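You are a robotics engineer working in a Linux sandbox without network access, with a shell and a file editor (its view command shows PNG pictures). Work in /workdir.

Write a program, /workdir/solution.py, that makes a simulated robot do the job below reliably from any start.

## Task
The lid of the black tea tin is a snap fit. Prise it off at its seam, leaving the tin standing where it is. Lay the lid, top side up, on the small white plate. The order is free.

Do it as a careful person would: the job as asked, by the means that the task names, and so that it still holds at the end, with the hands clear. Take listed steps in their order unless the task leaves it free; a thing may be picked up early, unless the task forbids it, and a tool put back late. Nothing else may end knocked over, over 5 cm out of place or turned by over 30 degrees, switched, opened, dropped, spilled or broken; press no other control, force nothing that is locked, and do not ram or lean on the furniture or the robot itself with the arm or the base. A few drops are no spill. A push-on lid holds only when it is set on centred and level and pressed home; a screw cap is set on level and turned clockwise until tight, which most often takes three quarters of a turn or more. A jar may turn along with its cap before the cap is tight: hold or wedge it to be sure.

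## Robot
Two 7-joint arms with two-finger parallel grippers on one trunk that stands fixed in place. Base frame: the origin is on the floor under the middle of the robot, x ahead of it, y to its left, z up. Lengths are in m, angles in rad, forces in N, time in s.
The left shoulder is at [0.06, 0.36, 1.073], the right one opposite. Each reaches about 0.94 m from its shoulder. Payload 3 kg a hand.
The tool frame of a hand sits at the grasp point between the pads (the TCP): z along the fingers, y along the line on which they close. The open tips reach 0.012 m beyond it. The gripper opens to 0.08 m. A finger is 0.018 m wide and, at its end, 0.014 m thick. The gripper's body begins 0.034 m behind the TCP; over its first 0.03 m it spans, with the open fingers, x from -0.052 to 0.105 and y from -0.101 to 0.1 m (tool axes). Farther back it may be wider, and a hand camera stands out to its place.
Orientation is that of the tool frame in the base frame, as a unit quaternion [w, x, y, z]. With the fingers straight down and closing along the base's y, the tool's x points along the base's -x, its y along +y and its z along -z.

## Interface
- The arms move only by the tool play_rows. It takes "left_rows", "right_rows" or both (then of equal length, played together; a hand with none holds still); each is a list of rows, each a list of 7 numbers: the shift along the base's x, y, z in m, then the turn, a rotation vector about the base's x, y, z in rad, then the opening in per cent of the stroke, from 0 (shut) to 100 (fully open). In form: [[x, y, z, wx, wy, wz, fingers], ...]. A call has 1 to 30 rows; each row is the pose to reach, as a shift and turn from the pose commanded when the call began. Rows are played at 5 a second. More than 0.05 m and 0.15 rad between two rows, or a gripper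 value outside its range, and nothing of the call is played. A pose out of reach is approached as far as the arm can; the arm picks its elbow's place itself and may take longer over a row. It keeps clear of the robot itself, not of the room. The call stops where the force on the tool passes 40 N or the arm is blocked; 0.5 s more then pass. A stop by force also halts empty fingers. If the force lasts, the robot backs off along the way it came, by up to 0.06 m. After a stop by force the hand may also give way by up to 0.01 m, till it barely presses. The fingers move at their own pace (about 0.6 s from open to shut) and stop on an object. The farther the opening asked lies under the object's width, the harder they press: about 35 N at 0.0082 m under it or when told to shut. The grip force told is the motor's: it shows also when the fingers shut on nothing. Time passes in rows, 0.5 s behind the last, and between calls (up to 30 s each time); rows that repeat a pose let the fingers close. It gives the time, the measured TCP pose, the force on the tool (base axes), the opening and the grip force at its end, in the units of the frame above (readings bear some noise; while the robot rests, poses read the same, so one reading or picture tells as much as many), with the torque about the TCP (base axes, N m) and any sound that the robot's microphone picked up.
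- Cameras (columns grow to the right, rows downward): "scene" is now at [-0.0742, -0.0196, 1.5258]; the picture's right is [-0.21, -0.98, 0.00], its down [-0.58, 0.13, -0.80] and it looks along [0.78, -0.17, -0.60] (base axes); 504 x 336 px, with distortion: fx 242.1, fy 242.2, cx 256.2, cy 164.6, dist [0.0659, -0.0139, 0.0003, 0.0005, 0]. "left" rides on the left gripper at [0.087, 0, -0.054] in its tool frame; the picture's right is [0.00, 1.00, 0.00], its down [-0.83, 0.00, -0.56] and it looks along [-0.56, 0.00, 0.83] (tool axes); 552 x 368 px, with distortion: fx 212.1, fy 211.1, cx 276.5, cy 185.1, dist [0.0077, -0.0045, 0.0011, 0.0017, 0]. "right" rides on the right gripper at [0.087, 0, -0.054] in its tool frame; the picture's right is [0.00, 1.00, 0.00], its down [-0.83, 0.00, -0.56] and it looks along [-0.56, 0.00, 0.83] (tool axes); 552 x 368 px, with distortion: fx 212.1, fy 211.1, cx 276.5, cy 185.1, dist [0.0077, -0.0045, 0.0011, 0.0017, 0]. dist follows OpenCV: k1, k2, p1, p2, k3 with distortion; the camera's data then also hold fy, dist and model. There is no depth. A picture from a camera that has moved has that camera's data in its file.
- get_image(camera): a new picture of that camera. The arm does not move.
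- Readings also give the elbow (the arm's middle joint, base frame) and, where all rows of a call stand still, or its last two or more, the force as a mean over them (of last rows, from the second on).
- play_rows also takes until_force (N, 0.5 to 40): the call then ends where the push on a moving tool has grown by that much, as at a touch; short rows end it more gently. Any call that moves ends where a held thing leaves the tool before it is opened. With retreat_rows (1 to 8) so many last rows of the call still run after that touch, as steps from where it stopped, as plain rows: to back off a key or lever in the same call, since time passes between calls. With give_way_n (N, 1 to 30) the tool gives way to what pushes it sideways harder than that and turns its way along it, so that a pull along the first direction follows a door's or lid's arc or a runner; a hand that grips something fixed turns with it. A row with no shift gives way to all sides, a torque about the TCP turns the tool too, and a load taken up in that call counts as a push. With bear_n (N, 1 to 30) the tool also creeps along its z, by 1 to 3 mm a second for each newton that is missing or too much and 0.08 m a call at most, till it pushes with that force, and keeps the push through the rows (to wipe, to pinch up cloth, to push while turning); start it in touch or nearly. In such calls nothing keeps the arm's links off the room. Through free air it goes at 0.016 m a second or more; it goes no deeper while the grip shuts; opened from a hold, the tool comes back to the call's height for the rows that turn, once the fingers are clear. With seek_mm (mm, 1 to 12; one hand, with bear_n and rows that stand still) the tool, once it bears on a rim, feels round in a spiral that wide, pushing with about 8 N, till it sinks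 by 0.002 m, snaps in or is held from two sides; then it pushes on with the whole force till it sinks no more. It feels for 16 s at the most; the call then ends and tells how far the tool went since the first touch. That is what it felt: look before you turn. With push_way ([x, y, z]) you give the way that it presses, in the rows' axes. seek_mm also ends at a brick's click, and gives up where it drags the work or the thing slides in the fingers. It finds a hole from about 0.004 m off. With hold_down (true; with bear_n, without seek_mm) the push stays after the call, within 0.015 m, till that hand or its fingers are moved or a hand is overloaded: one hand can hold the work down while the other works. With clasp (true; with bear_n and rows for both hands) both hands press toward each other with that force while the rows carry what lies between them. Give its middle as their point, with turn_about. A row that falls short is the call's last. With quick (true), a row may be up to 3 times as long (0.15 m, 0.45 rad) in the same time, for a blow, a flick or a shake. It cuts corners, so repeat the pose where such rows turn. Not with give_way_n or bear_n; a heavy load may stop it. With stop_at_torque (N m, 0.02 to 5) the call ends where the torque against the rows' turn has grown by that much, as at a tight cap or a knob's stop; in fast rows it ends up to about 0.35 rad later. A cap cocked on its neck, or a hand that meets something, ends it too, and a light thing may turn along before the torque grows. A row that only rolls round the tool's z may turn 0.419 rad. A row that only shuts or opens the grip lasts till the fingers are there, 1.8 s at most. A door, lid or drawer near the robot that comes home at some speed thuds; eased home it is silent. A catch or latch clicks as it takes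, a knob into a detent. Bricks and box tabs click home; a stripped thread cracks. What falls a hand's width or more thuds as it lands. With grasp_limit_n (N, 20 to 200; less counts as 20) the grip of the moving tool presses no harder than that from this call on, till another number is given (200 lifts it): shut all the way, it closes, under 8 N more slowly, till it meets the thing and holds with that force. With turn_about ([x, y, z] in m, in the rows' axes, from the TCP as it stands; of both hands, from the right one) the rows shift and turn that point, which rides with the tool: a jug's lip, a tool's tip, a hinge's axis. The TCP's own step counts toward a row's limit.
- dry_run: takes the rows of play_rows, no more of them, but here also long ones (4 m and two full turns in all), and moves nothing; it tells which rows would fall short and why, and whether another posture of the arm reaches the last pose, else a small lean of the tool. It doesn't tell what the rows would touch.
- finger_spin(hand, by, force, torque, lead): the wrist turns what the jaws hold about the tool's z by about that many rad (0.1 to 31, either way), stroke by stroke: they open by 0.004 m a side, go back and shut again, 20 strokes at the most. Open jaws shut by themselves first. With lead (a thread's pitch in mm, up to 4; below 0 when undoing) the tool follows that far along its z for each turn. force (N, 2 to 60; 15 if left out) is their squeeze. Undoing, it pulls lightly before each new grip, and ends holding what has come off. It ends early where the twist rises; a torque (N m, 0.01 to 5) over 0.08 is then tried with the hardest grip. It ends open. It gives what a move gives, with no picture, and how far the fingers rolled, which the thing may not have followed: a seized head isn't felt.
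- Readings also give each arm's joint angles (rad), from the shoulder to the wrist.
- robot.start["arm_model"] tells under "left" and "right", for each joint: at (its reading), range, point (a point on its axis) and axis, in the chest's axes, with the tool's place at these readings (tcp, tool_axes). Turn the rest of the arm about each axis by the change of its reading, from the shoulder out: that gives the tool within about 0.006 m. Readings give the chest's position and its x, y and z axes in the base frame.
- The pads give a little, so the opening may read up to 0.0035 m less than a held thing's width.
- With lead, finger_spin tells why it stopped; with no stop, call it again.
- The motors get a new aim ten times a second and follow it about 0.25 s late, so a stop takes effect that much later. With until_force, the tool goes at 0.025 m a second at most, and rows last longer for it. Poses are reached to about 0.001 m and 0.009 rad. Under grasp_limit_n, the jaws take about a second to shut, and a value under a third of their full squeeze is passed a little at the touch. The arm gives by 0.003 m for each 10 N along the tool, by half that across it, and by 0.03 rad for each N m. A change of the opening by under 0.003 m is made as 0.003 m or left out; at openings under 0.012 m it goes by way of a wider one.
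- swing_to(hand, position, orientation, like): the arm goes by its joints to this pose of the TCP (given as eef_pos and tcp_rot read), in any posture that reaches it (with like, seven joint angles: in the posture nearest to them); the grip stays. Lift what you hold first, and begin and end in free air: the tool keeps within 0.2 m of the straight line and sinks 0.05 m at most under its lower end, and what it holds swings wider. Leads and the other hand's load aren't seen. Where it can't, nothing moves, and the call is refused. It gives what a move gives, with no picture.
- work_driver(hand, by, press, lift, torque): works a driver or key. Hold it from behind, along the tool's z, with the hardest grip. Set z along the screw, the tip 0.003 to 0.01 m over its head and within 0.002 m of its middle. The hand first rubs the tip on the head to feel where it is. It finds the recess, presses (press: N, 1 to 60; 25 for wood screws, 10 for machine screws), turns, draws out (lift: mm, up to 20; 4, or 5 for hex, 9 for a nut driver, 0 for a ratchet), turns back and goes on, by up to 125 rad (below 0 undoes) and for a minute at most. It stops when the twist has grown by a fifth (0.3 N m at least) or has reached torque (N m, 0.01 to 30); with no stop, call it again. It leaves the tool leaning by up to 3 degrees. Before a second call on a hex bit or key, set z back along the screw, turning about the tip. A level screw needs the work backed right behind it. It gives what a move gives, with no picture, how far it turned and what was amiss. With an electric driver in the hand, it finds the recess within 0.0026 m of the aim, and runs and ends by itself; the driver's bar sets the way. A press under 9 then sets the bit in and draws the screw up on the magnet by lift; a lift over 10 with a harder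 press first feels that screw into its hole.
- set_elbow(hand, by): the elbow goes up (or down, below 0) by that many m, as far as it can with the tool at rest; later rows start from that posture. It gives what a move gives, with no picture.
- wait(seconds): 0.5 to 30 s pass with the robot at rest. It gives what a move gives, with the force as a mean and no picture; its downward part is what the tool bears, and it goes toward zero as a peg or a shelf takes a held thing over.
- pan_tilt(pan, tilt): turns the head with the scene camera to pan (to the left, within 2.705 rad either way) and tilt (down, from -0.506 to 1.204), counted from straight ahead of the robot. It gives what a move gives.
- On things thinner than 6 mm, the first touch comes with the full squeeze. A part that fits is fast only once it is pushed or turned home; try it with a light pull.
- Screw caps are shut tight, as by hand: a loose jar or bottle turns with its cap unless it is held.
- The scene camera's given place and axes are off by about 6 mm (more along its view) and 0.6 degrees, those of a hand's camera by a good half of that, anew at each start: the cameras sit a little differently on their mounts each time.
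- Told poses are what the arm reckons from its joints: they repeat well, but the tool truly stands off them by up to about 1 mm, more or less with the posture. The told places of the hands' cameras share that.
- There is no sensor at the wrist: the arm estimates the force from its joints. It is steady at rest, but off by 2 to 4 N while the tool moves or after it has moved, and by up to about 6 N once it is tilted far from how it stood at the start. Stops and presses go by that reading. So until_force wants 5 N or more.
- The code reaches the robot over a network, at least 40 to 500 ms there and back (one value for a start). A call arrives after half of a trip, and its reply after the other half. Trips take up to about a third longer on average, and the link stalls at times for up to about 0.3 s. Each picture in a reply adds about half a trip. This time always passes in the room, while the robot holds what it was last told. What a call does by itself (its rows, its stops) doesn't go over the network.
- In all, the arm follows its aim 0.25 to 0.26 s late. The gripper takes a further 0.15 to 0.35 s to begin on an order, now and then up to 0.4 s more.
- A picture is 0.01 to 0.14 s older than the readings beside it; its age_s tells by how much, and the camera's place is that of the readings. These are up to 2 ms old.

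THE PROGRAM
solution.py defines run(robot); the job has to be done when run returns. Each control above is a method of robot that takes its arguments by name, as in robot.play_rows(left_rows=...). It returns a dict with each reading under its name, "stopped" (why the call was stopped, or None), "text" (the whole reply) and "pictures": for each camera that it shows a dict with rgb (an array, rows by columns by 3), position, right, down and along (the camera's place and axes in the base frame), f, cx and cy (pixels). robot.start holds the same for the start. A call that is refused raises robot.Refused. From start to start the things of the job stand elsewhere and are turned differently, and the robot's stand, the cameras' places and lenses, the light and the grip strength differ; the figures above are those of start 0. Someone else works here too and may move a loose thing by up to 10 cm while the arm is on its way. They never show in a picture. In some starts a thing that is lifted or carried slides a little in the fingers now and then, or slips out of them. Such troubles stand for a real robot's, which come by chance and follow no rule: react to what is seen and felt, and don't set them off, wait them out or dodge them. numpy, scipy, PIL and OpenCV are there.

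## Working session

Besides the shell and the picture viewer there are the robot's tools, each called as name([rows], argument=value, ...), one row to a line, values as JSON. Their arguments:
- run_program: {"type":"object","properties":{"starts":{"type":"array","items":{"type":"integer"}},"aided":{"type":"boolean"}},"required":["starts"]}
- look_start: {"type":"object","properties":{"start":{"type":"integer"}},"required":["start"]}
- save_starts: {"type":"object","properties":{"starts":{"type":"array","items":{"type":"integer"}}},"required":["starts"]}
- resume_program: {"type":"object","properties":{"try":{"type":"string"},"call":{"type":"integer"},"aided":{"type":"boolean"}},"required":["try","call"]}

Start 0 reads:
clock: 0.0
left_eef_pos: [0.4853, 0.0017, 1.1626]
left_tcp_rot: [0.0, 0.0, 1.0, 0.0]
left_wrist_force: [0.0, 0.0, 0.0]
left_torque: [0.0, 0.0, 0.0]
left_opening: 0.08
left_grasp_force: 0.1
left_joint angles: [0.604, -0.021, 0.096, 1.857, 0.002, 1.306, 0.698]
left_elbow: [0.1181, 0.3108, 1.3909]
right_eef_pos: [0.4621, -0.4664, 1.1609]
right_tcp_rot: [0.0, 0.0, 1.0, 0.0]
right_wrist_force: [0.0, 0.0, 0.0]
right_torque: [0.0, 0.0, 0.0]
right_opening: 0.08
right_grasp_force: 0.1
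right_joint angles: [-0.241, -0.452, -0.014, 2.299, -0.007, 1.295, -0.253]
right_elbow: [-0.0019, -0.346, 1.393]
chest position: [0.0001, -0.0001, 1.0729]
chest axes: [[1.0, 0.0, 0.0], [0.0, 1.0, 0.0], [0.0, 0.0, 1.0]]
head pan, tilt: [-0.215, 0.639]
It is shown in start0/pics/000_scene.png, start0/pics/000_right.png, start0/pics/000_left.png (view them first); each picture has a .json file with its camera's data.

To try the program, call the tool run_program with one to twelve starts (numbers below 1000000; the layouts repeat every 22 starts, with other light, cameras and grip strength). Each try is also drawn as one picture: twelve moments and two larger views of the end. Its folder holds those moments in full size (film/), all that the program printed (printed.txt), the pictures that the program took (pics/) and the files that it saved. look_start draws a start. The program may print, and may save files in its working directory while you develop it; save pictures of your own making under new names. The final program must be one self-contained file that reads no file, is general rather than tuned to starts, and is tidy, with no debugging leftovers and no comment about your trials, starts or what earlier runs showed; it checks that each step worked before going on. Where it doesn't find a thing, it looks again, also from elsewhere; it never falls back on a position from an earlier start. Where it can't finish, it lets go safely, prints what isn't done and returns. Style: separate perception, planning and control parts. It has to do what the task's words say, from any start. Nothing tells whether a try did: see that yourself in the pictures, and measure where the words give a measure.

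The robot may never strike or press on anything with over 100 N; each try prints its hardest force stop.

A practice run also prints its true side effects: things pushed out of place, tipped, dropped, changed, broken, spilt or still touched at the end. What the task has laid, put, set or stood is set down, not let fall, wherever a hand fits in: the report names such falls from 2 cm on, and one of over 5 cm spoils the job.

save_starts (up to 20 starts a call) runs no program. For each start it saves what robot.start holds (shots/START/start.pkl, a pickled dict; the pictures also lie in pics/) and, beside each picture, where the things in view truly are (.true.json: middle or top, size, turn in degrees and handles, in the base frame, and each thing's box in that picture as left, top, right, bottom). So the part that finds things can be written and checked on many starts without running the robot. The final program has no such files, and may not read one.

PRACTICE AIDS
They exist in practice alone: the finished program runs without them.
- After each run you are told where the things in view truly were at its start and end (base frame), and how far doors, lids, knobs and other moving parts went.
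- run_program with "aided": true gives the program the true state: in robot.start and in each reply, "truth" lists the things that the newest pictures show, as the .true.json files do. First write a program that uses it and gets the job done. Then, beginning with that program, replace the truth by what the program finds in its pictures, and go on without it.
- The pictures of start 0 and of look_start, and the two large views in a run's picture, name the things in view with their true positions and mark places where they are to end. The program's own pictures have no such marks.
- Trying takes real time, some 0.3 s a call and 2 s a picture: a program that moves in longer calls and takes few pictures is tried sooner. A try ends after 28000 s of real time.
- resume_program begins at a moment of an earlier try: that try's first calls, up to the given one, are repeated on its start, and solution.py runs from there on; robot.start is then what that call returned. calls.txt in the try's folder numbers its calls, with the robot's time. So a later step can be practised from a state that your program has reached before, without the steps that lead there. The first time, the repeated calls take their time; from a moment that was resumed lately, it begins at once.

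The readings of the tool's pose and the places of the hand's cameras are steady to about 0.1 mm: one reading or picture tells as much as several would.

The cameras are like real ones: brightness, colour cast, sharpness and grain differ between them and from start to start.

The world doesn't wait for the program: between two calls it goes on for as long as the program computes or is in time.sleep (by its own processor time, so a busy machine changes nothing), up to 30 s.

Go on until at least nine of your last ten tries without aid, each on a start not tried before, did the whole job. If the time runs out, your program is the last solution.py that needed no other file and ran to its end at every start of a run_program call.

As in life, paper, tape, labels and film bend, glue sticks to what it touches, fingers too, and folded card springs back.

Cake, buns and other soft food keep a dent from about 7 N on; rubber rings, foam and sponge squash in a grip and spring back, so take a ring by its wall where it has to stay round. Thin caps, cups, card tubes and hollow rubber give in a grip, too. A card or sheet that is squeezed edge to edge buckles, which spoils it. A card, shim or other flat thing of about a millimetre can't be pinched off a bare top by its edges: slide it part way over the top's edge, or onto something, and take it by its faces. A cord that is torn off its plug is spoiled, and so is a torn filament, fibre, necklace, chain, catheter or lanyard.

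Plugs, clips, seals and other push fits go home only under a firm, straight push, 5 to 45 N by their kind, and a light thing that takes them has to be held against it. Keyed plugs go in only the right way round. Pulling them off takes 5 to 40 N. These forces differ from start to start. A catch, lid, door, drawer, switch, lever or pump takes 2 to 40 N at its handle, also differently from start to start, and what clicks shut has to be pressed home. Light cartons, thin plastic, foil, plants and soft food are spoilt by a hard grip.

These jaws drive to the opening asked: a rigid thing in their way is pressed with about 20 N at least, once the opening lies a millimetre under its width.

```bash
cd /workdir; ls -laR . | head -50; cat start0/pics/*.json; nproc; python3 -V; python3 -c "import cv2, scipy, numpy; print(cv2.__version__, scipy.__version__, numpy.__version__)"
```

```text
.:
total 16
drwxr-xr-x  4 agent agent 4096 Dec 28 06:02 .
drwxr-xr-x 22 root  root  4096 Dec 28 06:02 ..
drwxr-xr-x  2 agent agent 4096 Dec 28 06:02 pics
drwxr-xr-x  3 agent agent 4096 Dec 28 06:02 start0

./pics:
total 8
drwxr-xr-x 2 agent agent 4096 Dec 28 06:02 .
drwxr-xr-x 4 agent agent 4096 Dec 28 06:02 ..

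./start0:
total 12
drwxr-xr-x 3 agent agent 4096 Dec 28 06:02 .
drwxr-xr-x 4 agent agent 4096 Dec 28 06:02 ..
drwxr-xr-x 2 agent agent 4096 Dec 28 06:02 pics

./start0/pics:
total 948
drwxr-xr-x 2 agent agent   4096 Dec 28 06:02 .
drwxr-xr-x 3 agent agent   4096 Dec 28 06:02 ..
-rw-r--r-- 1 agent agent    263 Jan  1  1970 000_left.json
-rw-r--r-- 1 agent agent 318621 Jan  1  1970 000_left.png
-rw-r--r-- 1 agent agent    274 Jan  1  1970 000_right.json
-rw-r--r-- 1 agent agent 339392 Jan  1  1970 000_right.png
-rw-r--r-- 1 agent agent    275 Jan  1  1970 000_scene.json
-rw-r--r-- 1 agent agent 287671 Jan  1  1970 000_scene.png
{"position": [0.3991, 0.0016, 1.2162], "right": [0.0, 1.0, 0.0], "down": [0.8273, -0.0001, 0.5618], "along": [0.5618, 0.0, -0.8273], "f": 212.1, "cx": 276.5, "cy": 185.1, "fy": 211.1, "dist": [0.0077, -0.0045, 0.0011, 0.0017, 0], "model": "radial", "age_s": 0.12}{"position": [0.3752, -0.4659, 1.2144], "right": [-0.0003, 1.0, 0.0004], "down": [0.8277, 0.0001, 0.5613], "along": [0.5613, 0.0005, -0.8277], "f": 212.1, "cx": 276.5, "cy": 185.1, "fy": 211.1, "dist": [0.0077, -0.0045, 0.0011, 0.0017, 0], "model": "radial", "age_s": 0.138}{"position": [-0.0742, -0.0196, 1.5258], "right": [-0.2131, -0.977, 0.0], "down": [-0.583, 0.1272, -0.8025], "along": [0.784, -0.171, -0.5967], "f": 242.1, "cx": 256.2, "cy": 164.6, "fy": 242.2, "dist": [0.0659, -0.0139, 0.0003, 0.0005, 0], "model": "radial", "age_s": 0.108}2
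Python 3.13.15
4.12.0 1.16.1 2.3.5
```

View /workdir/start0/pics/000_scene.png

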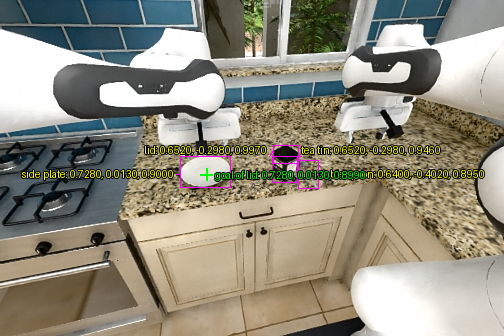

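View /workdir/start0/pics/000_right.png

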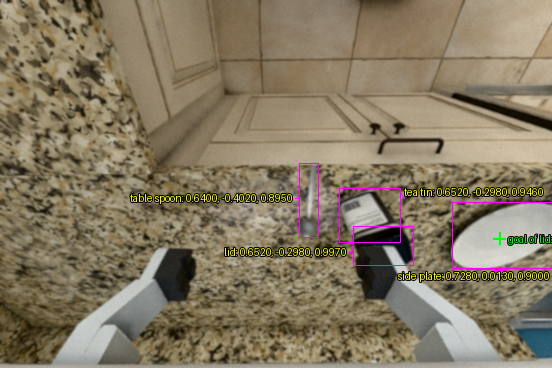

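View /workdir/start0/pics/000_left.png

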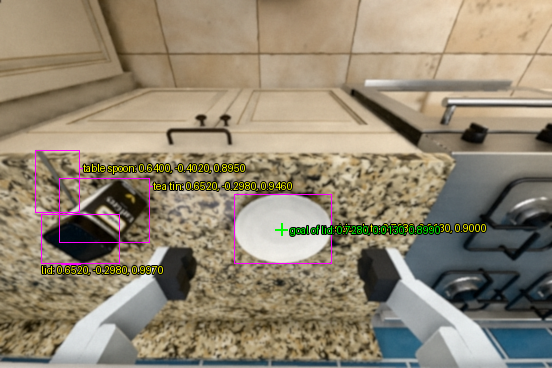

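save_starts(starts=[0,1,2,3,4,5,6,7,8,9,10,11,12,13,14,15,16,17,18,19])

```text
shots/0: start.pkl, pics/000_scene.true.json, pics/000_right.true.json, pics/000_left.true.json
shots/1: start.pkl, pics/000_scene.true.json, pics/000_right.true.json, pics/000_left.true.json
shots/2: start.pkl, pics/000_scene.true.json, pics/000_right.true.json, pics/000_left.true.json
shots/3: start.pkl, pics/000_scene.true.json, pics/000_right.true.json, pics/000_left.true.json
shots/4: start.pkl, pics/000_scene.true.json, pics/000_right.true.json, pics/000_left.true.json
shots/5: start.pkl, pics/000_scene.true.json, pics/000_right.true.json, pics/000_left.true.json
shots/6: start.pkl, pics/000_scene.true.json, pics/000_right.true.json, pics/000_left.true.json
shots/7: start.pkl, pics/000_scene.true.json, pics/000_right.true.json, pics/000_left.true.json
shots/8: start.pkl, pics/000_scene.true.json, pics/000_right.true.json, pics/000_left.true.json
shots/9: start.pkl, pics/000_scene.true.json, pics/000_right.true.json, pics/000_left.true.json
shots/10: start.pkl, pics/000_scene.true.json, pics/000_right.true.json, pics/000_left.true.json
shots/11: start.pkl, pics/000_scene.true.json, pics/000_right.true.json, pics/000_left.true.json
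shots/12: start.pkl, pics/000_scene.true.json, pics/000_right.true.json, pics/000_left.true.json
shots/13: start.pkl, pics/000_scene.true.json, pics/000_right.true.json, pics/000_left.true.json
shots/14: start.pkl, pics/000_scene.true.json, pics/000_right.true.json, pics/000_left.true.json
shots/15: start.pkl, pics/000_scene.true.json, pics/000_right.true.json, pics/000_left.true.json
shots/16: start.pkl, pics/000_scene.true.json, pics/000_right.true.json, pics/000_left.true.json
shots/17: start.pkl, pics/000_scene.true.json, pics/000_right.true.json, pics/000_left.true.json
shots/18: start.pkl, pics/000_scene.true.json, pics/000_right.true.json, pics/000_left.true.json
shots/19: start.pkl, pics/000_scene.true.json, pics/000_right.true.json, pics/000_left.true.json
```

look_start(start=1)

```text
clock: 0.0
left_eef_pos: [0.52, 0.3027, 1.1492]
left_tcp_rot: [0.0, 0.002, 1.0, 0.001]
left_wrist_force: [0.0, 0.0, 0.0]
left_torque: [0.0, 0.0, 0.0]
left_opening: 0.0799
left_grasp_force: 0.0
left_joint angles: [0.023, -0.302, 0.091, 2.192, 0.028, 1.25, 0.098]
left_elbow: [0.044, 0.353, 1.3989]
right_eef_pos: [0.6106, -0.248, 1.1669]
right_tcp_rot: [0.0, 0.0, 1.0, 0.0]
right_wrist_force: [0.0, 0.0, 0.0]
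right_torque: [0.0, 0.0, 0.0]
right_opening: 0.0799
right_grasp_force: 0.0
right_joint angles: [0.108, -0.003, 0.093, 1.826, 0.0, 1.319, 0.201]
right_elbow: [0.1402, -0.3439, 1.3888]
chest position: [0.0002, 0.0002, 1.073]
chest axes: [[1.0, 0.0, 0.0], [0.0, 1.0, 0.0], [0.0, 0.0, 1.0]]
head pan, tilt: [0.319, 0.815]
pictures: runs/002_start1/pics/000_scene.png, runs/002_start1/pics/000_right.png, runs/002_start1/pics/000_left.png
```

save_starts(starts=[20,21,22,23])

```text
shots/20: start.pkl, pics/000_scene.true.json, pics/000_right.true.json, pics/000_left.true.json
shots/21: start.pkl, pics/000_scene.true.json, pics/000_right.true.json, pics/000_left.true.json
shots/22: start.pkl, pics/000_scene.true.json, pics/000_right.true.json, pics/000_left.true.json
shots/23: start.pkl, pics/000_scene.true.json, pics/000_right.true.json, pics/000_left.true.json
```

```bash
cd /workdir; ls shots/0 shots/0/pics; for c in scene left right; do cat shots/0/pics/000_$c.true.json; echo; done; python3 -c "
import pickle
d=pickle.load(open('shots/0/start.pkl','rb'))
for k,v in d.items():
    if k=='pictures':
        for c,p in v.items(): print(c,{a:(b if a!='rgb' else b.shape) for a,b in p.items()})
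    else: print(k,repr(v))
"
```

```text
shots/0:
pics
start.pkl

shots/0/pics:
000_left.json
000_left.png
000_left.true.json
000_right.json
000_right.png
000_right.true.json
000_scene.json
000_scene.png
000_scene.true.json
{"time_s": 0.0, "things": [{"name": "tea tin", "centre": [0.652, -0.298, 0.946], "size": [0.074, 0.074, 0.113], "yaw": -154.0, "tilt": 0, "foot_top_z": [0.89, 1.003], "box": [272, 156, 297, 182]}, {"name": "lid", "centre": [0.652, -0.298, 0.997], "size": [0.082, 0.082, 0.018], "yaw": -154.0, "tilt": 0, "foot_top_z": [0.988, 1.006], "box": [273, 145, 298, 163]}, {"name": "side plate", "centre": [0.728, 0.013, 0.9], "size": [0.2, 0.197, 0.02], "yaw": 58.0, "tilt": 0, "foot_top_z": [0.89, 0.91], "box": [180, 156, 230, 187]}, {"name": "table spoon", "centre": [0.64, -0.402, 0.895], "size": [0.034, 0.178, 0.01], "yaw": -90.0, "tilt": 0, "foot_top_z": [0.89, 0.9], "box": [298, 160, 318, 188]}]}
{"time_s": 0.0, "things": [{"name": "tea tin", "centre": [0.652, -0.298, 0.946], "size": [0.074, 0.074, 0.113], "yaw": -154.0, "tilt": 0, "foot_top_z": [0.89, 1.003], "box": [59, 178, 149, 242]}, {"name": "lid", "centre": [0.652, -0.298, 0.997], "size": [0.082, 0.082, 0.018], "yaw": -154.0, "tilt": 0, "foot_top_z": [0.988, 1.006], "box": [41, 214, 119, 263]}, {"name": "side plate", "centre": [0.728, 0.013, 0.9], "size": [0.2, 0.197, 0.02], "yaw": 58.0, "tilt": 0, "foot_top_z": [0.89, 0.91], "box": [234, 194, 331, 263]}, {"name": "table spoon", "centre": [0.64, -0.402, 0.895], "size": [0.034, 0.178, 0.01], "yaw": -90.0, "tilt": 0, "foot_top_z": [0.89, 0.9], "box": [35, 150, 79, 212]}]}
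{"time_s": 0.0, "things": [{"name": "tea tin", "centre": [0.652, -0.298, 0.946], "size": [0.074, 0.074, 0.113], "yaw": -154.0, "tilt": 0, "foot_top_z": [0.89, 1.003], "box": [339, 188, 400, 242]}, {"name": "lid", "centre": [0.652, -0.298, 0.997], "size": [0.082, 0.082, 0.018], "yaw": -154.0, "tilt": 0, "foot_top_z": [0.988, 1.006], "box": [353, 226, 413, 265]}, {"name": "side plate", "centre": [0.728, 0.013, 0.9], "size": [0.2, 0.197, 0.02], "yaw": 58.0, "tilt": 0, "foot_top_z": [0.89, 0.91], "box": [452, 202, 560, 268]}, {"name": "table spoon", "centre": [0.64, -0.402, 0.895], "size": [0.034, 0.178, 0.01], "yaw": -90.0, "tilt": 0, "foot_top_z": [0.89, 0.9], "box": [299, 163, 318, 237]}]}
stopped None
text 'clock: 0.0\nleft_eef_pos: [0.4853, 0.0017, 1.1626]\nleft_tcp_rot: [0.0, 0.0, 1.0, 0.0]\nleft_wrist_force: [0.0, 0.0, 0.0]\nleft_torque: [0.0, 0.0, 0.0]\nleft_opening: 0.08\nleft_grasp_force: 0.1\nleft_joint angles: [0.604, -0.021, 0.096, 1.857, 0.002, 1.306, 0.698]\nleft_elbow: [0.1181, 0.3108, 1.3909]\nright_eef_pos: [0.4621, -0.4664, 1.1609]\nright_tcp_rot: [0.0, 0.0, 1.0, 0.0]\nright_wrist_force: [0.0, 0.0, 0.0]\nright_torque: [0.0, 0.0, 0.0]\nright_opening: 0.08\nright_grasp_force: 0.1\nright_joint angles: [-0.241, -0.452, -0.014, 2.299, -0.007, 1.295, -0.253]\nright_elbow: [-0.0019, -0.346, 1.393]\nchest position: [0.0001, -0.0001, 1.0729]\nchest axes: [[1.0, 0.0, 0.0], [0.0, 1.0, 0.0], [0.0, 0.0, 1.0]]\nhead pan, tilt: [-0.215, 0.639]'
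clock 0.0
left_eef_pos [0.4853, 0.0017, 1.1626]
left_tcp_rot [0.0, 0.0, 1.0, 0.0]
left_wrist_force [0.0, 0.0, 0.0]
left_torque [0.0, 0.0, 0.0]
left_opening 0.08
left_grasp_force 0.1
left_joint angles [0.604, -0.021, 0.096, 1.857, 0.002, 1.306, 0.698]
left_elbow [0.1181, 0.3108, 1.3909]
right_eef_pos [0.4621, -0.4664, 1.1609]
right_tcp_rot [0.0, 0.0, 1.0, 0.0]
right_wrist_force [0.0, 0.0, 0.0]
right_torque [0.0, 0.0, 0.0]
right_opening 0.08
right_grasp_force 0.1
right_joint angles [-0.241, -0.452, -0.014, 2.299, -0.007, 1.295, -0.253]
right_elbow [-0.0019, -0.346, 1.393]
chest position [0.0001, -0.0001, 1.0729]
chest axes [[1.0, 0.0, 0.0], [0.0, 1.0, 0.0], [0.0, 0.0, 1.0]]
head pan, tilt [-0.215, 0.639]
scene {'position': array([-0.0742, -0.0196,  1.5258]), 'right': array([-0.2131, -0.977 ,  0.    ]), 'down': array([-0.583 ,  0.1272, -0.8025]), 'along': array([ 0.784 , -0.171 , -0.5967]), 'f': 242.1, 'cx': 256.2, 'cy': 164.6, 'fy': 242.2, 'dist': array([ 0.0659, -0.0139,  0.0003,  0.0005,  0.    ]), 'model': 'radial', 'age_s': 0.108, 'rgb': (336, 504, 3)}
right {'position': array([ 0.3752, -0.4659,  1.2144]), 'right': array([-3.e-04,  1.e+00,  4.e-04]), 'down': array([8.277e-01, 1.000e-04, 5.613e-01]), 'along': array([ 5.613e-01,  5.000e-04, -8.277e-01]), 'f': 212.1, 'cx': 276.5, 'cy': 185.1, 'fy': 211.1, 'dist': array([ 0.0077, -0.0045,  0.0011,  0.0017,  0.    ]), 'model': 'radial', 'age_s': 0.138, 'rgb': (368, 552, 3)}
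left {'position': array([0.3991, 0.0016, 1.2162]), 'right': array([0., 1., 0.]), 'down': array([ 8.273e-01, -1.000e-04,  5.618e-01]), 'along': array([ 0.5618,  0.    , -0.8273]), 'f': 212.1, 'cx': 276.5, 'cy': 185.1, 'fy': 211.1, 'dist': array([ 0.0077, -0.0045,  0.0011,  0.0017,  0.    ]), 'model': 'radial', 'age_s': 0.12, 'rgb': (368, 552, 3)}
arm_model {'left': {'at': [0.60371, -0.02129, 0.09529, 1.8572, 0.00227, 1.30533, 0.69883], 'range': [[-2.86234, 2.86234], [-1.72788, 1.72788], [-2.86234, 2.86234], [0.10472, 3.03687], [-2.86234, 2.86234], [-0.57596, 3.12414], [-3.64774, 2.07694]], 'point': [[0.06, 0.36, 0.0], [0.06, 0.36, 0.0], [0.0545, 0.3638, 0.3159], [0.1176, 0.3107, 0.3177], [0.4178, 0.0584, 0.2967], [0.4178, 0.0584, 0.2967], [0.4853, 0.0018, 0.1897]], 'axis': [[0.0, 0.0, -1.0], [0.5677, 0.8232, 0.0], [0.0175, -0.0121, -0.9998], [0.6435, 0.7655, 0.002], [-0.7391, 0.6206, 0.262], [0.643, 0.7659, -0.0001], [-0.0002, 0.0003, 1.0]], 'slides': [False, False, False, False, False, False, False], 'tcp': [0.4853, 0.0018, 0.0897], 'tool_axes': [[-1.0, -0.0004, -0.0002], [-0.0004, 1.0, -0.0003], [0.0002, -0.0003, -1.0]]}, 'right': {'at': [-0.24155, -0.45239, -0.01449, 2.29895, -0.00646, 1.29503, -0.25342], 'range': [[-2.86234, 2.86234], [-1.72788, 1.72788], [-2.86234, 2.86234], [0.10472, 3.03687], [-2.86234, 2.86234], [-0.57596, 3.12414], [-3.64774, 2.07694]], 'point': [[0.06, -0.36, 0.0], [0.06, -0.36, 0.0], [-0.0741, -0.327, 0.2842], [-0.0023, -0.3459, 0.3203], [0.377, -0.4444, 0.2951], [0.377, -0.4444, 0.2951], [0.4622, -0.4664, 0.1881]], 'axis': [[0.0, 0.0, 1.0], [0.2393, 0.9709, 0.0], [-0.4244, 0.1046, 0.8994], [0.2519, 0.9677, 0.0063], [0.9316, -0.2407, -0.2723], [0.2501, 0.9682, 0.0], [0.0, 0.0001, -1.0]], 'slides': [False, False, False, False, False, False, False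], 'tcp': [0.4622, -0.4664, 0.0881], 'tool_axes': [[-1.0, -0.0005, 0.0], [-0.0005, 1.0, 0.0001], [0.0, 0.0001, -1.0]]}}
```

```bash
cd /workdir; python3 -c "
import pickle,json
import numpy as np
for s in range(24):
    d=pickle.load(open(f'shots/{s}/start.pkl','rb'))
    th={}
    vis={}
    for c in ['scene','left','right']:
        for t in json.load(open(f'shots/{s}/pics/000_{c}.true.json'))['things']:
            th[t['name']]=t; vis.setdefault(t['name'],'');vis[t['name']]+=c[0]
    print(s,'L',d['left_eef_pos'],'R',d['right_eef_pos'],d['head pan, tilt'], d['chest position'])
    for n,t in th.items(): print('    ',n,t['centre'],t['size'],t['yaw'],t['foot_top_z'],vis[n])
"
python3 -c "
import pickle,cv2,numpy as np
for part in range(3):
    rows=[]
    ims=[pickle.load(open(f'shots/{s}/start.pkl','rb'))['pictures']['scene']['rgb'] for s in range(part*8,part*8+8)]
    ims=[cv2.putText(np.ascontiguousarray(im),str(part*8+i),(5,25),0,0.9,(255,0,0),2) for i,im in enumerate(ims)]
    ims.append(np.zeros_like(ims[0]))
    m=np.vstack([np.hstack(ims[r*3:r*3+3]) for r in range(3)])
    cv2.imwrite(f'pics/m{part}.png',m[:,:,::-1])
"
```

```text
0 L [0.4853, 0.0017, 1.1626] R [0.4621, -0.4664, 1.1609] [-0.215, 0.639] [0.0001, -0.0001, 1.0729]
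     tea tin [0.652, -0.298, 0.946] [0.074, 0.074, 0.113] -154.0 [0.89, 1.003] slr
     lid [0.652, -0.298, 0.997] [0.082, 0.082, 0.018] -154.0 [0.988, 1.006] slr
     side plate [0.728, 0.013, 0.9] [0.2, 0.197, 0.02] 58.0 [0.89, 0.91] slr
     table spoon [0.64, -0.402, 0.895] [0.034, 0.178, 0.01] -90.0 [0.89, 0.9] slr
1 L [0.52, 0.3027, 1.1492] R [0.6106, -0.248, 1.1669] [0.319, 0.815] [0.0002, 0.0002, 1.073]
     tea tin [0.742, -0.035, 0.946] [0.074, 0.074, 0.113] 178.0 [0.89, 1.003] slr
     lid [0.742, -0.035, 0.997] [0.082, 0.082, 0.018] 178.0 [0.988, 1.006] slr
     side plate [0.816, 0.237, 0.9] [0.2, 0.197, 0.02] 109.0 [0.89, 0.91] slr
     table spoon [0.639, -0.302, 0.895] [0.034, 0.178, 0.01] -90.0 [0.89, 0.9] slrTraceback (most recent call last):
  File "<string>", line 12, in <module>
    for n,t in th.items(): print('    ',n,t['centre'],t['size'],t['yaw'],t['foot_top_z'],vis[n])
                                                      ~^^^^^^^^
KeyError: 'size'
```

```bash
cd /workdir; python3 -c "
import pickle,json
import numpy as np
for s in range(24):
    d=pickle.load(open(f'shots/{s}/start.pkl','rb'))
    th={}
    vis={}
    for c in ['scene','left','right']:
        for t in json.load(open(f'shots/{s}/pics/000_{c}.true.json'))['things']:
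            th[t['name']]=t; vis.setdefault(t['name'],'');vis[t['name']]+=c[0]
    print(s,'L',d['left_eef_pos'],'R',d['right_eef_pos'],d['head pan, tilt'], d['chest position'])
    for n,t in th.items():
        if n=='lid': continue
        if 'size' in t: print('    ',n,t['centre'],t['size'],t['yaw'],t['foot_top_z'],vis[n])
        else: print('    ',t)
"

```

```text
0 L [0.4853, 0.0017, 1.1626] R [0.4621, -0.4664, 1.1609] [-0.215, 0.639] [0.0001, -0.0001, 1.0729]
     tea tin [0.652, -0.298, 0.946] [0.074, 0.074, 0.113] -154.0 [0.89, 1.003] slr
     side plate [0.728, 0.013, 0.9] [0.2, 0.197, 0.02] 58.0 [0.89, 0.91] slr
     table spoon [0.64, -0.402, 0.895] [0.034, 0.178, 0.01] -90.0 [0.89, 0.9] slr
1 L [0.52, 0.3027, 1.1492] R [0.6106, -0.248, 1.1669] [0.319, 0.815] [0.0002, 0.0002, 1.073]
     tea tin [0.742, -0.035, 0.946] [0.074, 0.074, 0.113] 178.0 [0.89, 1.003] slr
     side plate [0.816, 0.237, 0.9] [0.2, 0.197, 0.02] 109.0 [0.89, 0.91] slr
     table spoon [0.639, -0.302, 0.895] [0.034, 0.178, 0.01] -90.0 [0.89, 0.9] slr
     {'name': 'gas range oven dial', 'centre': [0.555, 0.498, 0.803], 'handles': [[0.555, 0.498, 0.803]], 'moves': 'turns', 'axis': [1.0, 0.0, 0.0], 'pivot': [0.569, 0.498, 0.803], 'now': 0.0, 'shut_open': [0.0, 260.0]}
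2 L [0.5354, 0.2016, 1.206] R [0.4439, -0.2744, 1.1525] [0.07, 0.656] [0.0001, 0.0001, 1.073]
     tea tin [0.711, -0.149, 0.946] [0.074, 0.074, 0.113] -57.0 [0.89, 1.003] slr
     side plate [0.719, 0.056, 0.9] [0.2, 0.197, 0.02] -20.0 [0.89, 0.91] slr
     table spoon [0.736, -0.402, 0.895] [0.034, 0.178, 0.01] -90.0 [0.89, 0.9] slr
     {'name': 'gas range oven dial', 'centre': [0.555, 0.398, 0.803], 'handles': [[0.555, 0.398, 0.803]], 'moves': 'turns', 'axis': [1.0, 0.0, 0.0], 'pivot': [0.569, 0.398, 0.803], 'now': 0.0, 'shut_open': [0.0, 260.0]}
3 L [0.5542, 0.2223, 1.2052] R [0.5825, -0.2433, 1.1817] [0.038, 0.487] [0.0002, -0.0, 1.0731]
     tea tin [0.737, -0.021, 0.946] [0.074, 0.074, 0.113] 20.0 [0.89, 1.003] slr
     side plate [0.969, 0.244, 0.9] [0.2, 0.197, 0.02] -52.0 [0.89, 0.91] slr
     table spoon [0.802, -0.226, 0.895] [0.034, 0.178, 0.01] -90.0 [0.89, 0.9] slr
4 L [0.5051, 0.1939, 1.1425] R [0.501, -0.2491, 1.1933] [-0.023, 0.463] [0.0003, 0.0001, 1.0729]
     tea tin [0.644, -0.127, 0.946] [0.074, 0.074, 0.113] 33.0 [0.89, 1.003] slr
     side plate [0.823, 0.273, 0.9] [0.2, 0.197, 0.02] 82.0 [0.89, 0.91] slr
     {'name': 'gas range oven dial', 'centre': [0.555, 0.447, 0.803], 'handles': [[0.555, 0.447, 0.803]], 'moves': 'turns', 'axis': [1.0, 0.0, 0.0], 'pivot': [0.569, 0.447, 0.803], 'now': 0.0, 'shut_open': [0.0, 260.0]}
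     table spoon [0.802, -0.192, 0.895] [0.034, 0.178, 0.01] -90.0 [0.89, 0.9] slr
5 L [0.5196, 0.1841, 1.2147] R [0.5126, -0.2847, 1.2267] [-0.099, 0.595] [0.0002, -0.0001, 1.0731]
     tea tin [0.727, -0.117, 0.946] [0.074, 0.074, 0.113] 135.0 [0.89, 1.003] slr
     side plate [0.789, 0.239, 0.9] [0.2, 0.197, 0.02] -178.0 [0.89, 0.91] slr
     table spoon [0.706, -0.352, 0.895] [0.034, 0.178, 0.01] -90.0 [0.89, 0.9] slr
6 L [0.6022, 0.329, 1.1814] R [0.5771, -0.1801, 1.1874] [0.003, 0.646] [0.0, -0.0001, 1.073]
     tea tin [0.81, -0.063, 0.946] [0.074, 0.074, 0.113] 23.0 [0.89, 1.003] slr
     side plate [0.688, 0.249, 0.9] [0.2, 0.197, 0.02] 93.0 [0.89, 0.91] slr
     table spoon [0.802, -0.196, 0.895] [0.034, 0.178, 0.01] -90.0 [0.89, 0.9] slr
     {'name': 'gas range oven dial', 'centre': [0.555, 0.447, 0.803], 'handles': [[0.555, 0.447, 0.803]], 'moves': 'turns', 'axis': [1.0, 0.0, 0.0], 'pivot': [0.569, 0.447, 0.803], 'now': 0.0, 'shut_open': [0.0, 260.0]}
7 L [0.4849, 0.0115, 1.2038] R [0.455, -0.4111, 1.1499] [-0.01, 0.693] [0.0, 0.0, 1.0731]
     tea tin [0.748, -0.297, 0.946] [0.074, 0.074, 0.113] 162.0 [0.89, 1.003] slr
     side plate [0.674, 0.063, 0.9] [0.2, 0.197, 0.02] -134.0 [0.89, 0.91] slr
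8 L [0.6002, 0.2393, 1.2294] R [0.5879, -0.3767, 1.1849] [-0.023, 0.494] [-0.0001, -0.0, 1.0729]
     tea tin [0.817, -0.173, 0.946] [0.074, 0.074, 0.113] -123.0 [0.89, 1.003] slr
     side plate [0.944, 0.137, 0.9] [0.2, 0.197, 0.02] -72.0 [0.89, 0.91] slr
     table spoon [0.802, -0.304, 0.895] [0.034, 0.178, 0.01] -90.0 [0.89, 0.9] slr
9 L [0.5425, 0.337, 1.2135] R [0.494, -0.154, 1.225] [0.415, 0.592] [-0.0001, -0.0, 1.0731]
     tea tin [0.667, 0.093, 0.946] [0.074, 0.074, 0.113] -136.0 [0.89, 1.003] slr
     side plate [0.954, 0.226, 0.9] [0.2, 0.197, 0.02] -79.0 [0.89, 0.91] slr
     {'name': 'gas range oven dial', 'centre': [0.605, 0.498, 0.803], 'handles': [[0.605, 0.498, 0.803]], 'moves': 'turns', 'axis': [1.0, 0.0, 0.0], 'pivot': [0.619, 0.498, 0.803], 'now': 0.0, 'shut_open': [0.0, 260.0], 'box': [536, 133, 560, 152]}
10 L [0.5843, 0.2833, 1.2203] R [0.5436, -0.2361, 1.1418] [0.384, 0.74] [-0.0002, 0.0002, 1.0731]
     tea tin [0.829, -0.031, 0.946] [0.074, 0.074, 0.113] 54.0 [0.89, 1.003] slr
     side plate [0.842, 0.275, 0.9] [0.2, 0.197, 0.02] 10.0 [0.89, 0.91] slr
     table spoon [0.802, -0.174, 0.895] [0.034, 0.178, 0.01] -90.0 [0.89, 0.9] slr
     {'name': 'gas range oven dial', 'centre': [0.555, 0.447, 0.803], 'handles': [[0.555, 0.447, 0.803]], 'moves': 'turns', 'axis': [1.0, 0.0, 0.0], 'pivot': [0.569, 0.447, 0.803], 'now': 0.0, 'shut_open': [0.0, 260.0]}
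11 L [0.5001, 0.1227, 1.1437] R [0.4982, -0.3131, 1.1726] [-0.119, 0.764] [0.0, 0.0, 1.0728]
     tea tin [0.723, -0.128, 0.946] [0.074, 0.074, 0.113] 149.0 [0.89, 1.003] slr
     side plate [0.689, 0.185, 0.9] [0.2, 0.197, 0.02] -47.0 [0.89, 0.91] slr
12 L [0.5221, 0.2362, 1.1995] R [0.5341, -0.2006, 1.2084] [-0.269, 0.749] [0.0001, -0.0001, 1.0731]
     tea tin [0.677, -0.078, 0.946] [0.074, 0.074, 0.113] 36.0 [0.89, 1.003] slr
     side plate [0.948, 0.119, 0.9] [0.2, 0.197, 0.02] -134.0 [0.89, 0.91] slr
13 L [0.6157, 0.1469, 1.1785] R [0.5549, -0.2948, 1.2226] [-0.202, 0.485] [0.0, -0.0, 1.0728]
     tea tin [0.835, -0.183, 0.946] [0.074, 0.074, 0.113] 73.0 [0.89, 1.003] slr
     side plate [0.803, 0.12, 0.9] [0.2, 0.197, 0.02] 21.0 [0.89, 0.91] slr
14 L [0.5403, 0.1699, 1.2046] R [0.6306, -0.2149, 1.1466] [-0.003, 0.819] [0.0001, 0.0, 1.0728]
     tea tin [0.785, -0.074, 0.946] [0.074, 0.074, 0.113] -132.0 [0.89, 1.003] slr
     side plate [0.697, 0.211, 0.9] [0.2, 0.197, 0.02] 125.0 [0.89, 0.91] slr
     table spoon [0.802, -0.321, 0.895] [0.034, 0.178, 0.01] -90.0 [0.89, 0.9] slr
     {'name': 'pot cabinet drawer', 'centre': [0.762, -0.168, 0.762], 'handles': [[0.556, -0.168, 0.78]], 'moves': 'slides', 'axis': [-1.0, 0.0, 0.0], 'now': 0.0, 'shut_open': [0.0, 0.39], 'box': [266, 48, 348, 66]}
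15 L [0.333, 0.0455, 1.1497] R [0.484, -0.2685, 1.2259] [0.056, 0.38] [-0.0002, -0.0001, 1.073]
     tea tin [0.804, -0.251, 0.946] [0.074, 0.074, 0.113] 137.0 [0.89, 1.003] slr
     side plate [0.932, 0.117, 0.9] [0.2, 0.197, 0.02] -53.0 [0.89, 0.91] slr
16 L [0.472, 0.1116, 1.2131] R [0.4586, -0.291, 1.1857] [-0.108, 0.393] [0.0001, -0.0001, 1.0731]
     tea tin [0.961, -0.273, 0.946] [0.074, 0.074, 0.113] -53.0 [0.89, 1.003] slr
     side plate [0.845, 0.181, 0.9] [0.2, 0.197, 0.02] 107.0 [0.89, 0.91] slr
17 L [0.3354, 0.0285, 1.1404] R [0.5748, -0.3528, 1.141] [0.087, 0.773] [0.0, 0.0001, 1.073]
     tea tin [0.624, -0.212, 0.946] [0.074, 0.074, 0.113] 108.0 [0.89, 1.003] slr
     side plate [0.832, -0.054, 0.9] [0.2, 0.197, 0.02] -32.0 [0.89, 0.91] slr
     table spoon [0.802, -0.51, 0.895] [0.034, 0.178, 0.01] -90.0 [0.89, 0.9] slr
18 L [0.4938, 0.1503, 1.15] R [0.6236, -0.2187, 1.166] [0.012, 0.431] [-0.0001, 0.0, 1.073]
     tea tin [0.79, -0.119, 0.946] [0.074, 0.074, 0.113] -3.0 [0.89, 1.003] slr
     side plate [0.898, 0.292, 0.9] [0.2, 0.197, 0.02] -146.0 [0.89, 0.91] slr
19 L [0.5862, 0.1749, 1.143] R [0.4357, -0.3319, 1.15] [0.164, 0.504] [0.0, -0.0001, 1.0731]
     tea tin [0.66, -0.231, 0.946] [0.074, 0.074, 0.113] 140.0 [0.89, 1.003] slr
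     side plate [0.808, 0.137, 0.9] [0.2, 0.197, 0.02] -113.0 [0.89, 0.91] slr
     table spoon [0.698, -0.352, 0.895] [0.034, 0.178, 0.01] -90.0 [0.89, 0.9] slr
     {'name': 'gas range oven dial', 'centre': [0.555, 0.447, 0.803], 'handles': [[0.555, 0.447, 0.803]], 'moves': 'turns', 'axis': [1.0, 0.0, 0.0], 'pivot': [0.569, 0.447, 0.803], 'now': 0.0, 'shut_open': [0.0, 260.0]}
20 L [0.5211, 0.1607, 1.2359] R [0.4938, -0.3143, 1.1986] [0.044, 0.403] [0.0002, -0.0001, 1.0731]
     tea tin [0.805, -0.29, 0.946] [0.074, 0.074, 0.113] 20.0 [0.89, 1.003] slr
     side plate [0.937, 0.215, 0.9] [0.2, 0.197, 0.02] 50.0 [0.89, 0.91] slr
21 L [0.655, 0.1509, 1.1717] R [0.5522, -0.382, 1.1623] [0.098, 0.492] [0.0001, 0.0, 1.0731]
     tea tin [0.752, -0.17, 0.946] [0.074, 0.074, 0.113] 172.0 [0.89, 1.003] slr
     side plate [0.954, -0.128, 0.9] [0.2, 0.197, 0.02] -139.0 [0.89, 0.91] slr
22 L [0.5174, 0.0833, 1.1911] R [0.537, -0.4055, 1.2325] [-0.264, 0.848] [0.0001, 0.0002, 1.073]
     tea tin [0.652, -0.298, 0.946] [0.074, 0.074, 0.113] -154.0 [0.89, 1.003] slr
     side plate [0.728, 0.013, 0.9] [0.2, 0.197, 0.02] 58.0 [0.89, 0.91] slr
     table spoon [0.64, -0.402, 0.895] [0.034, 0.178, 0.01] -90.0 [0.89, 0.9] slr
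23 L [0.5532, 0.2645, 1.1834] R [0.5038, -0.1979, 1.1385] [0.264, 0.417] [-0.0002, 0.0, 1.0731]
     tea tin [0.742, -0.035, 0.946] [0.074, 0.074, 0.113] 178.0 [0.89, 1.003] slr
     side plate [0.816, 0.237, 0.9] [0.2, 0.197, 0.02] 109.0 [0.89, 0.91] slr
     table spoon [0.639, -0.302, 0.895] [0.034, 0.178, 0.01] -90.0 [0.89, 0.9] slr
     {'name': 'gas range oven dial', 'centre': [0.555, 0.498, 0.803], 'handles': [[0.555, 0.498, 0.803]], 'moves': 'turns', 'axis': [1.0, 0.0, 0.0], 'pivot': [0.569, 0.498, 0.803], 'now': 0.0, 'shut_open': [0.0, 260.0]}
```

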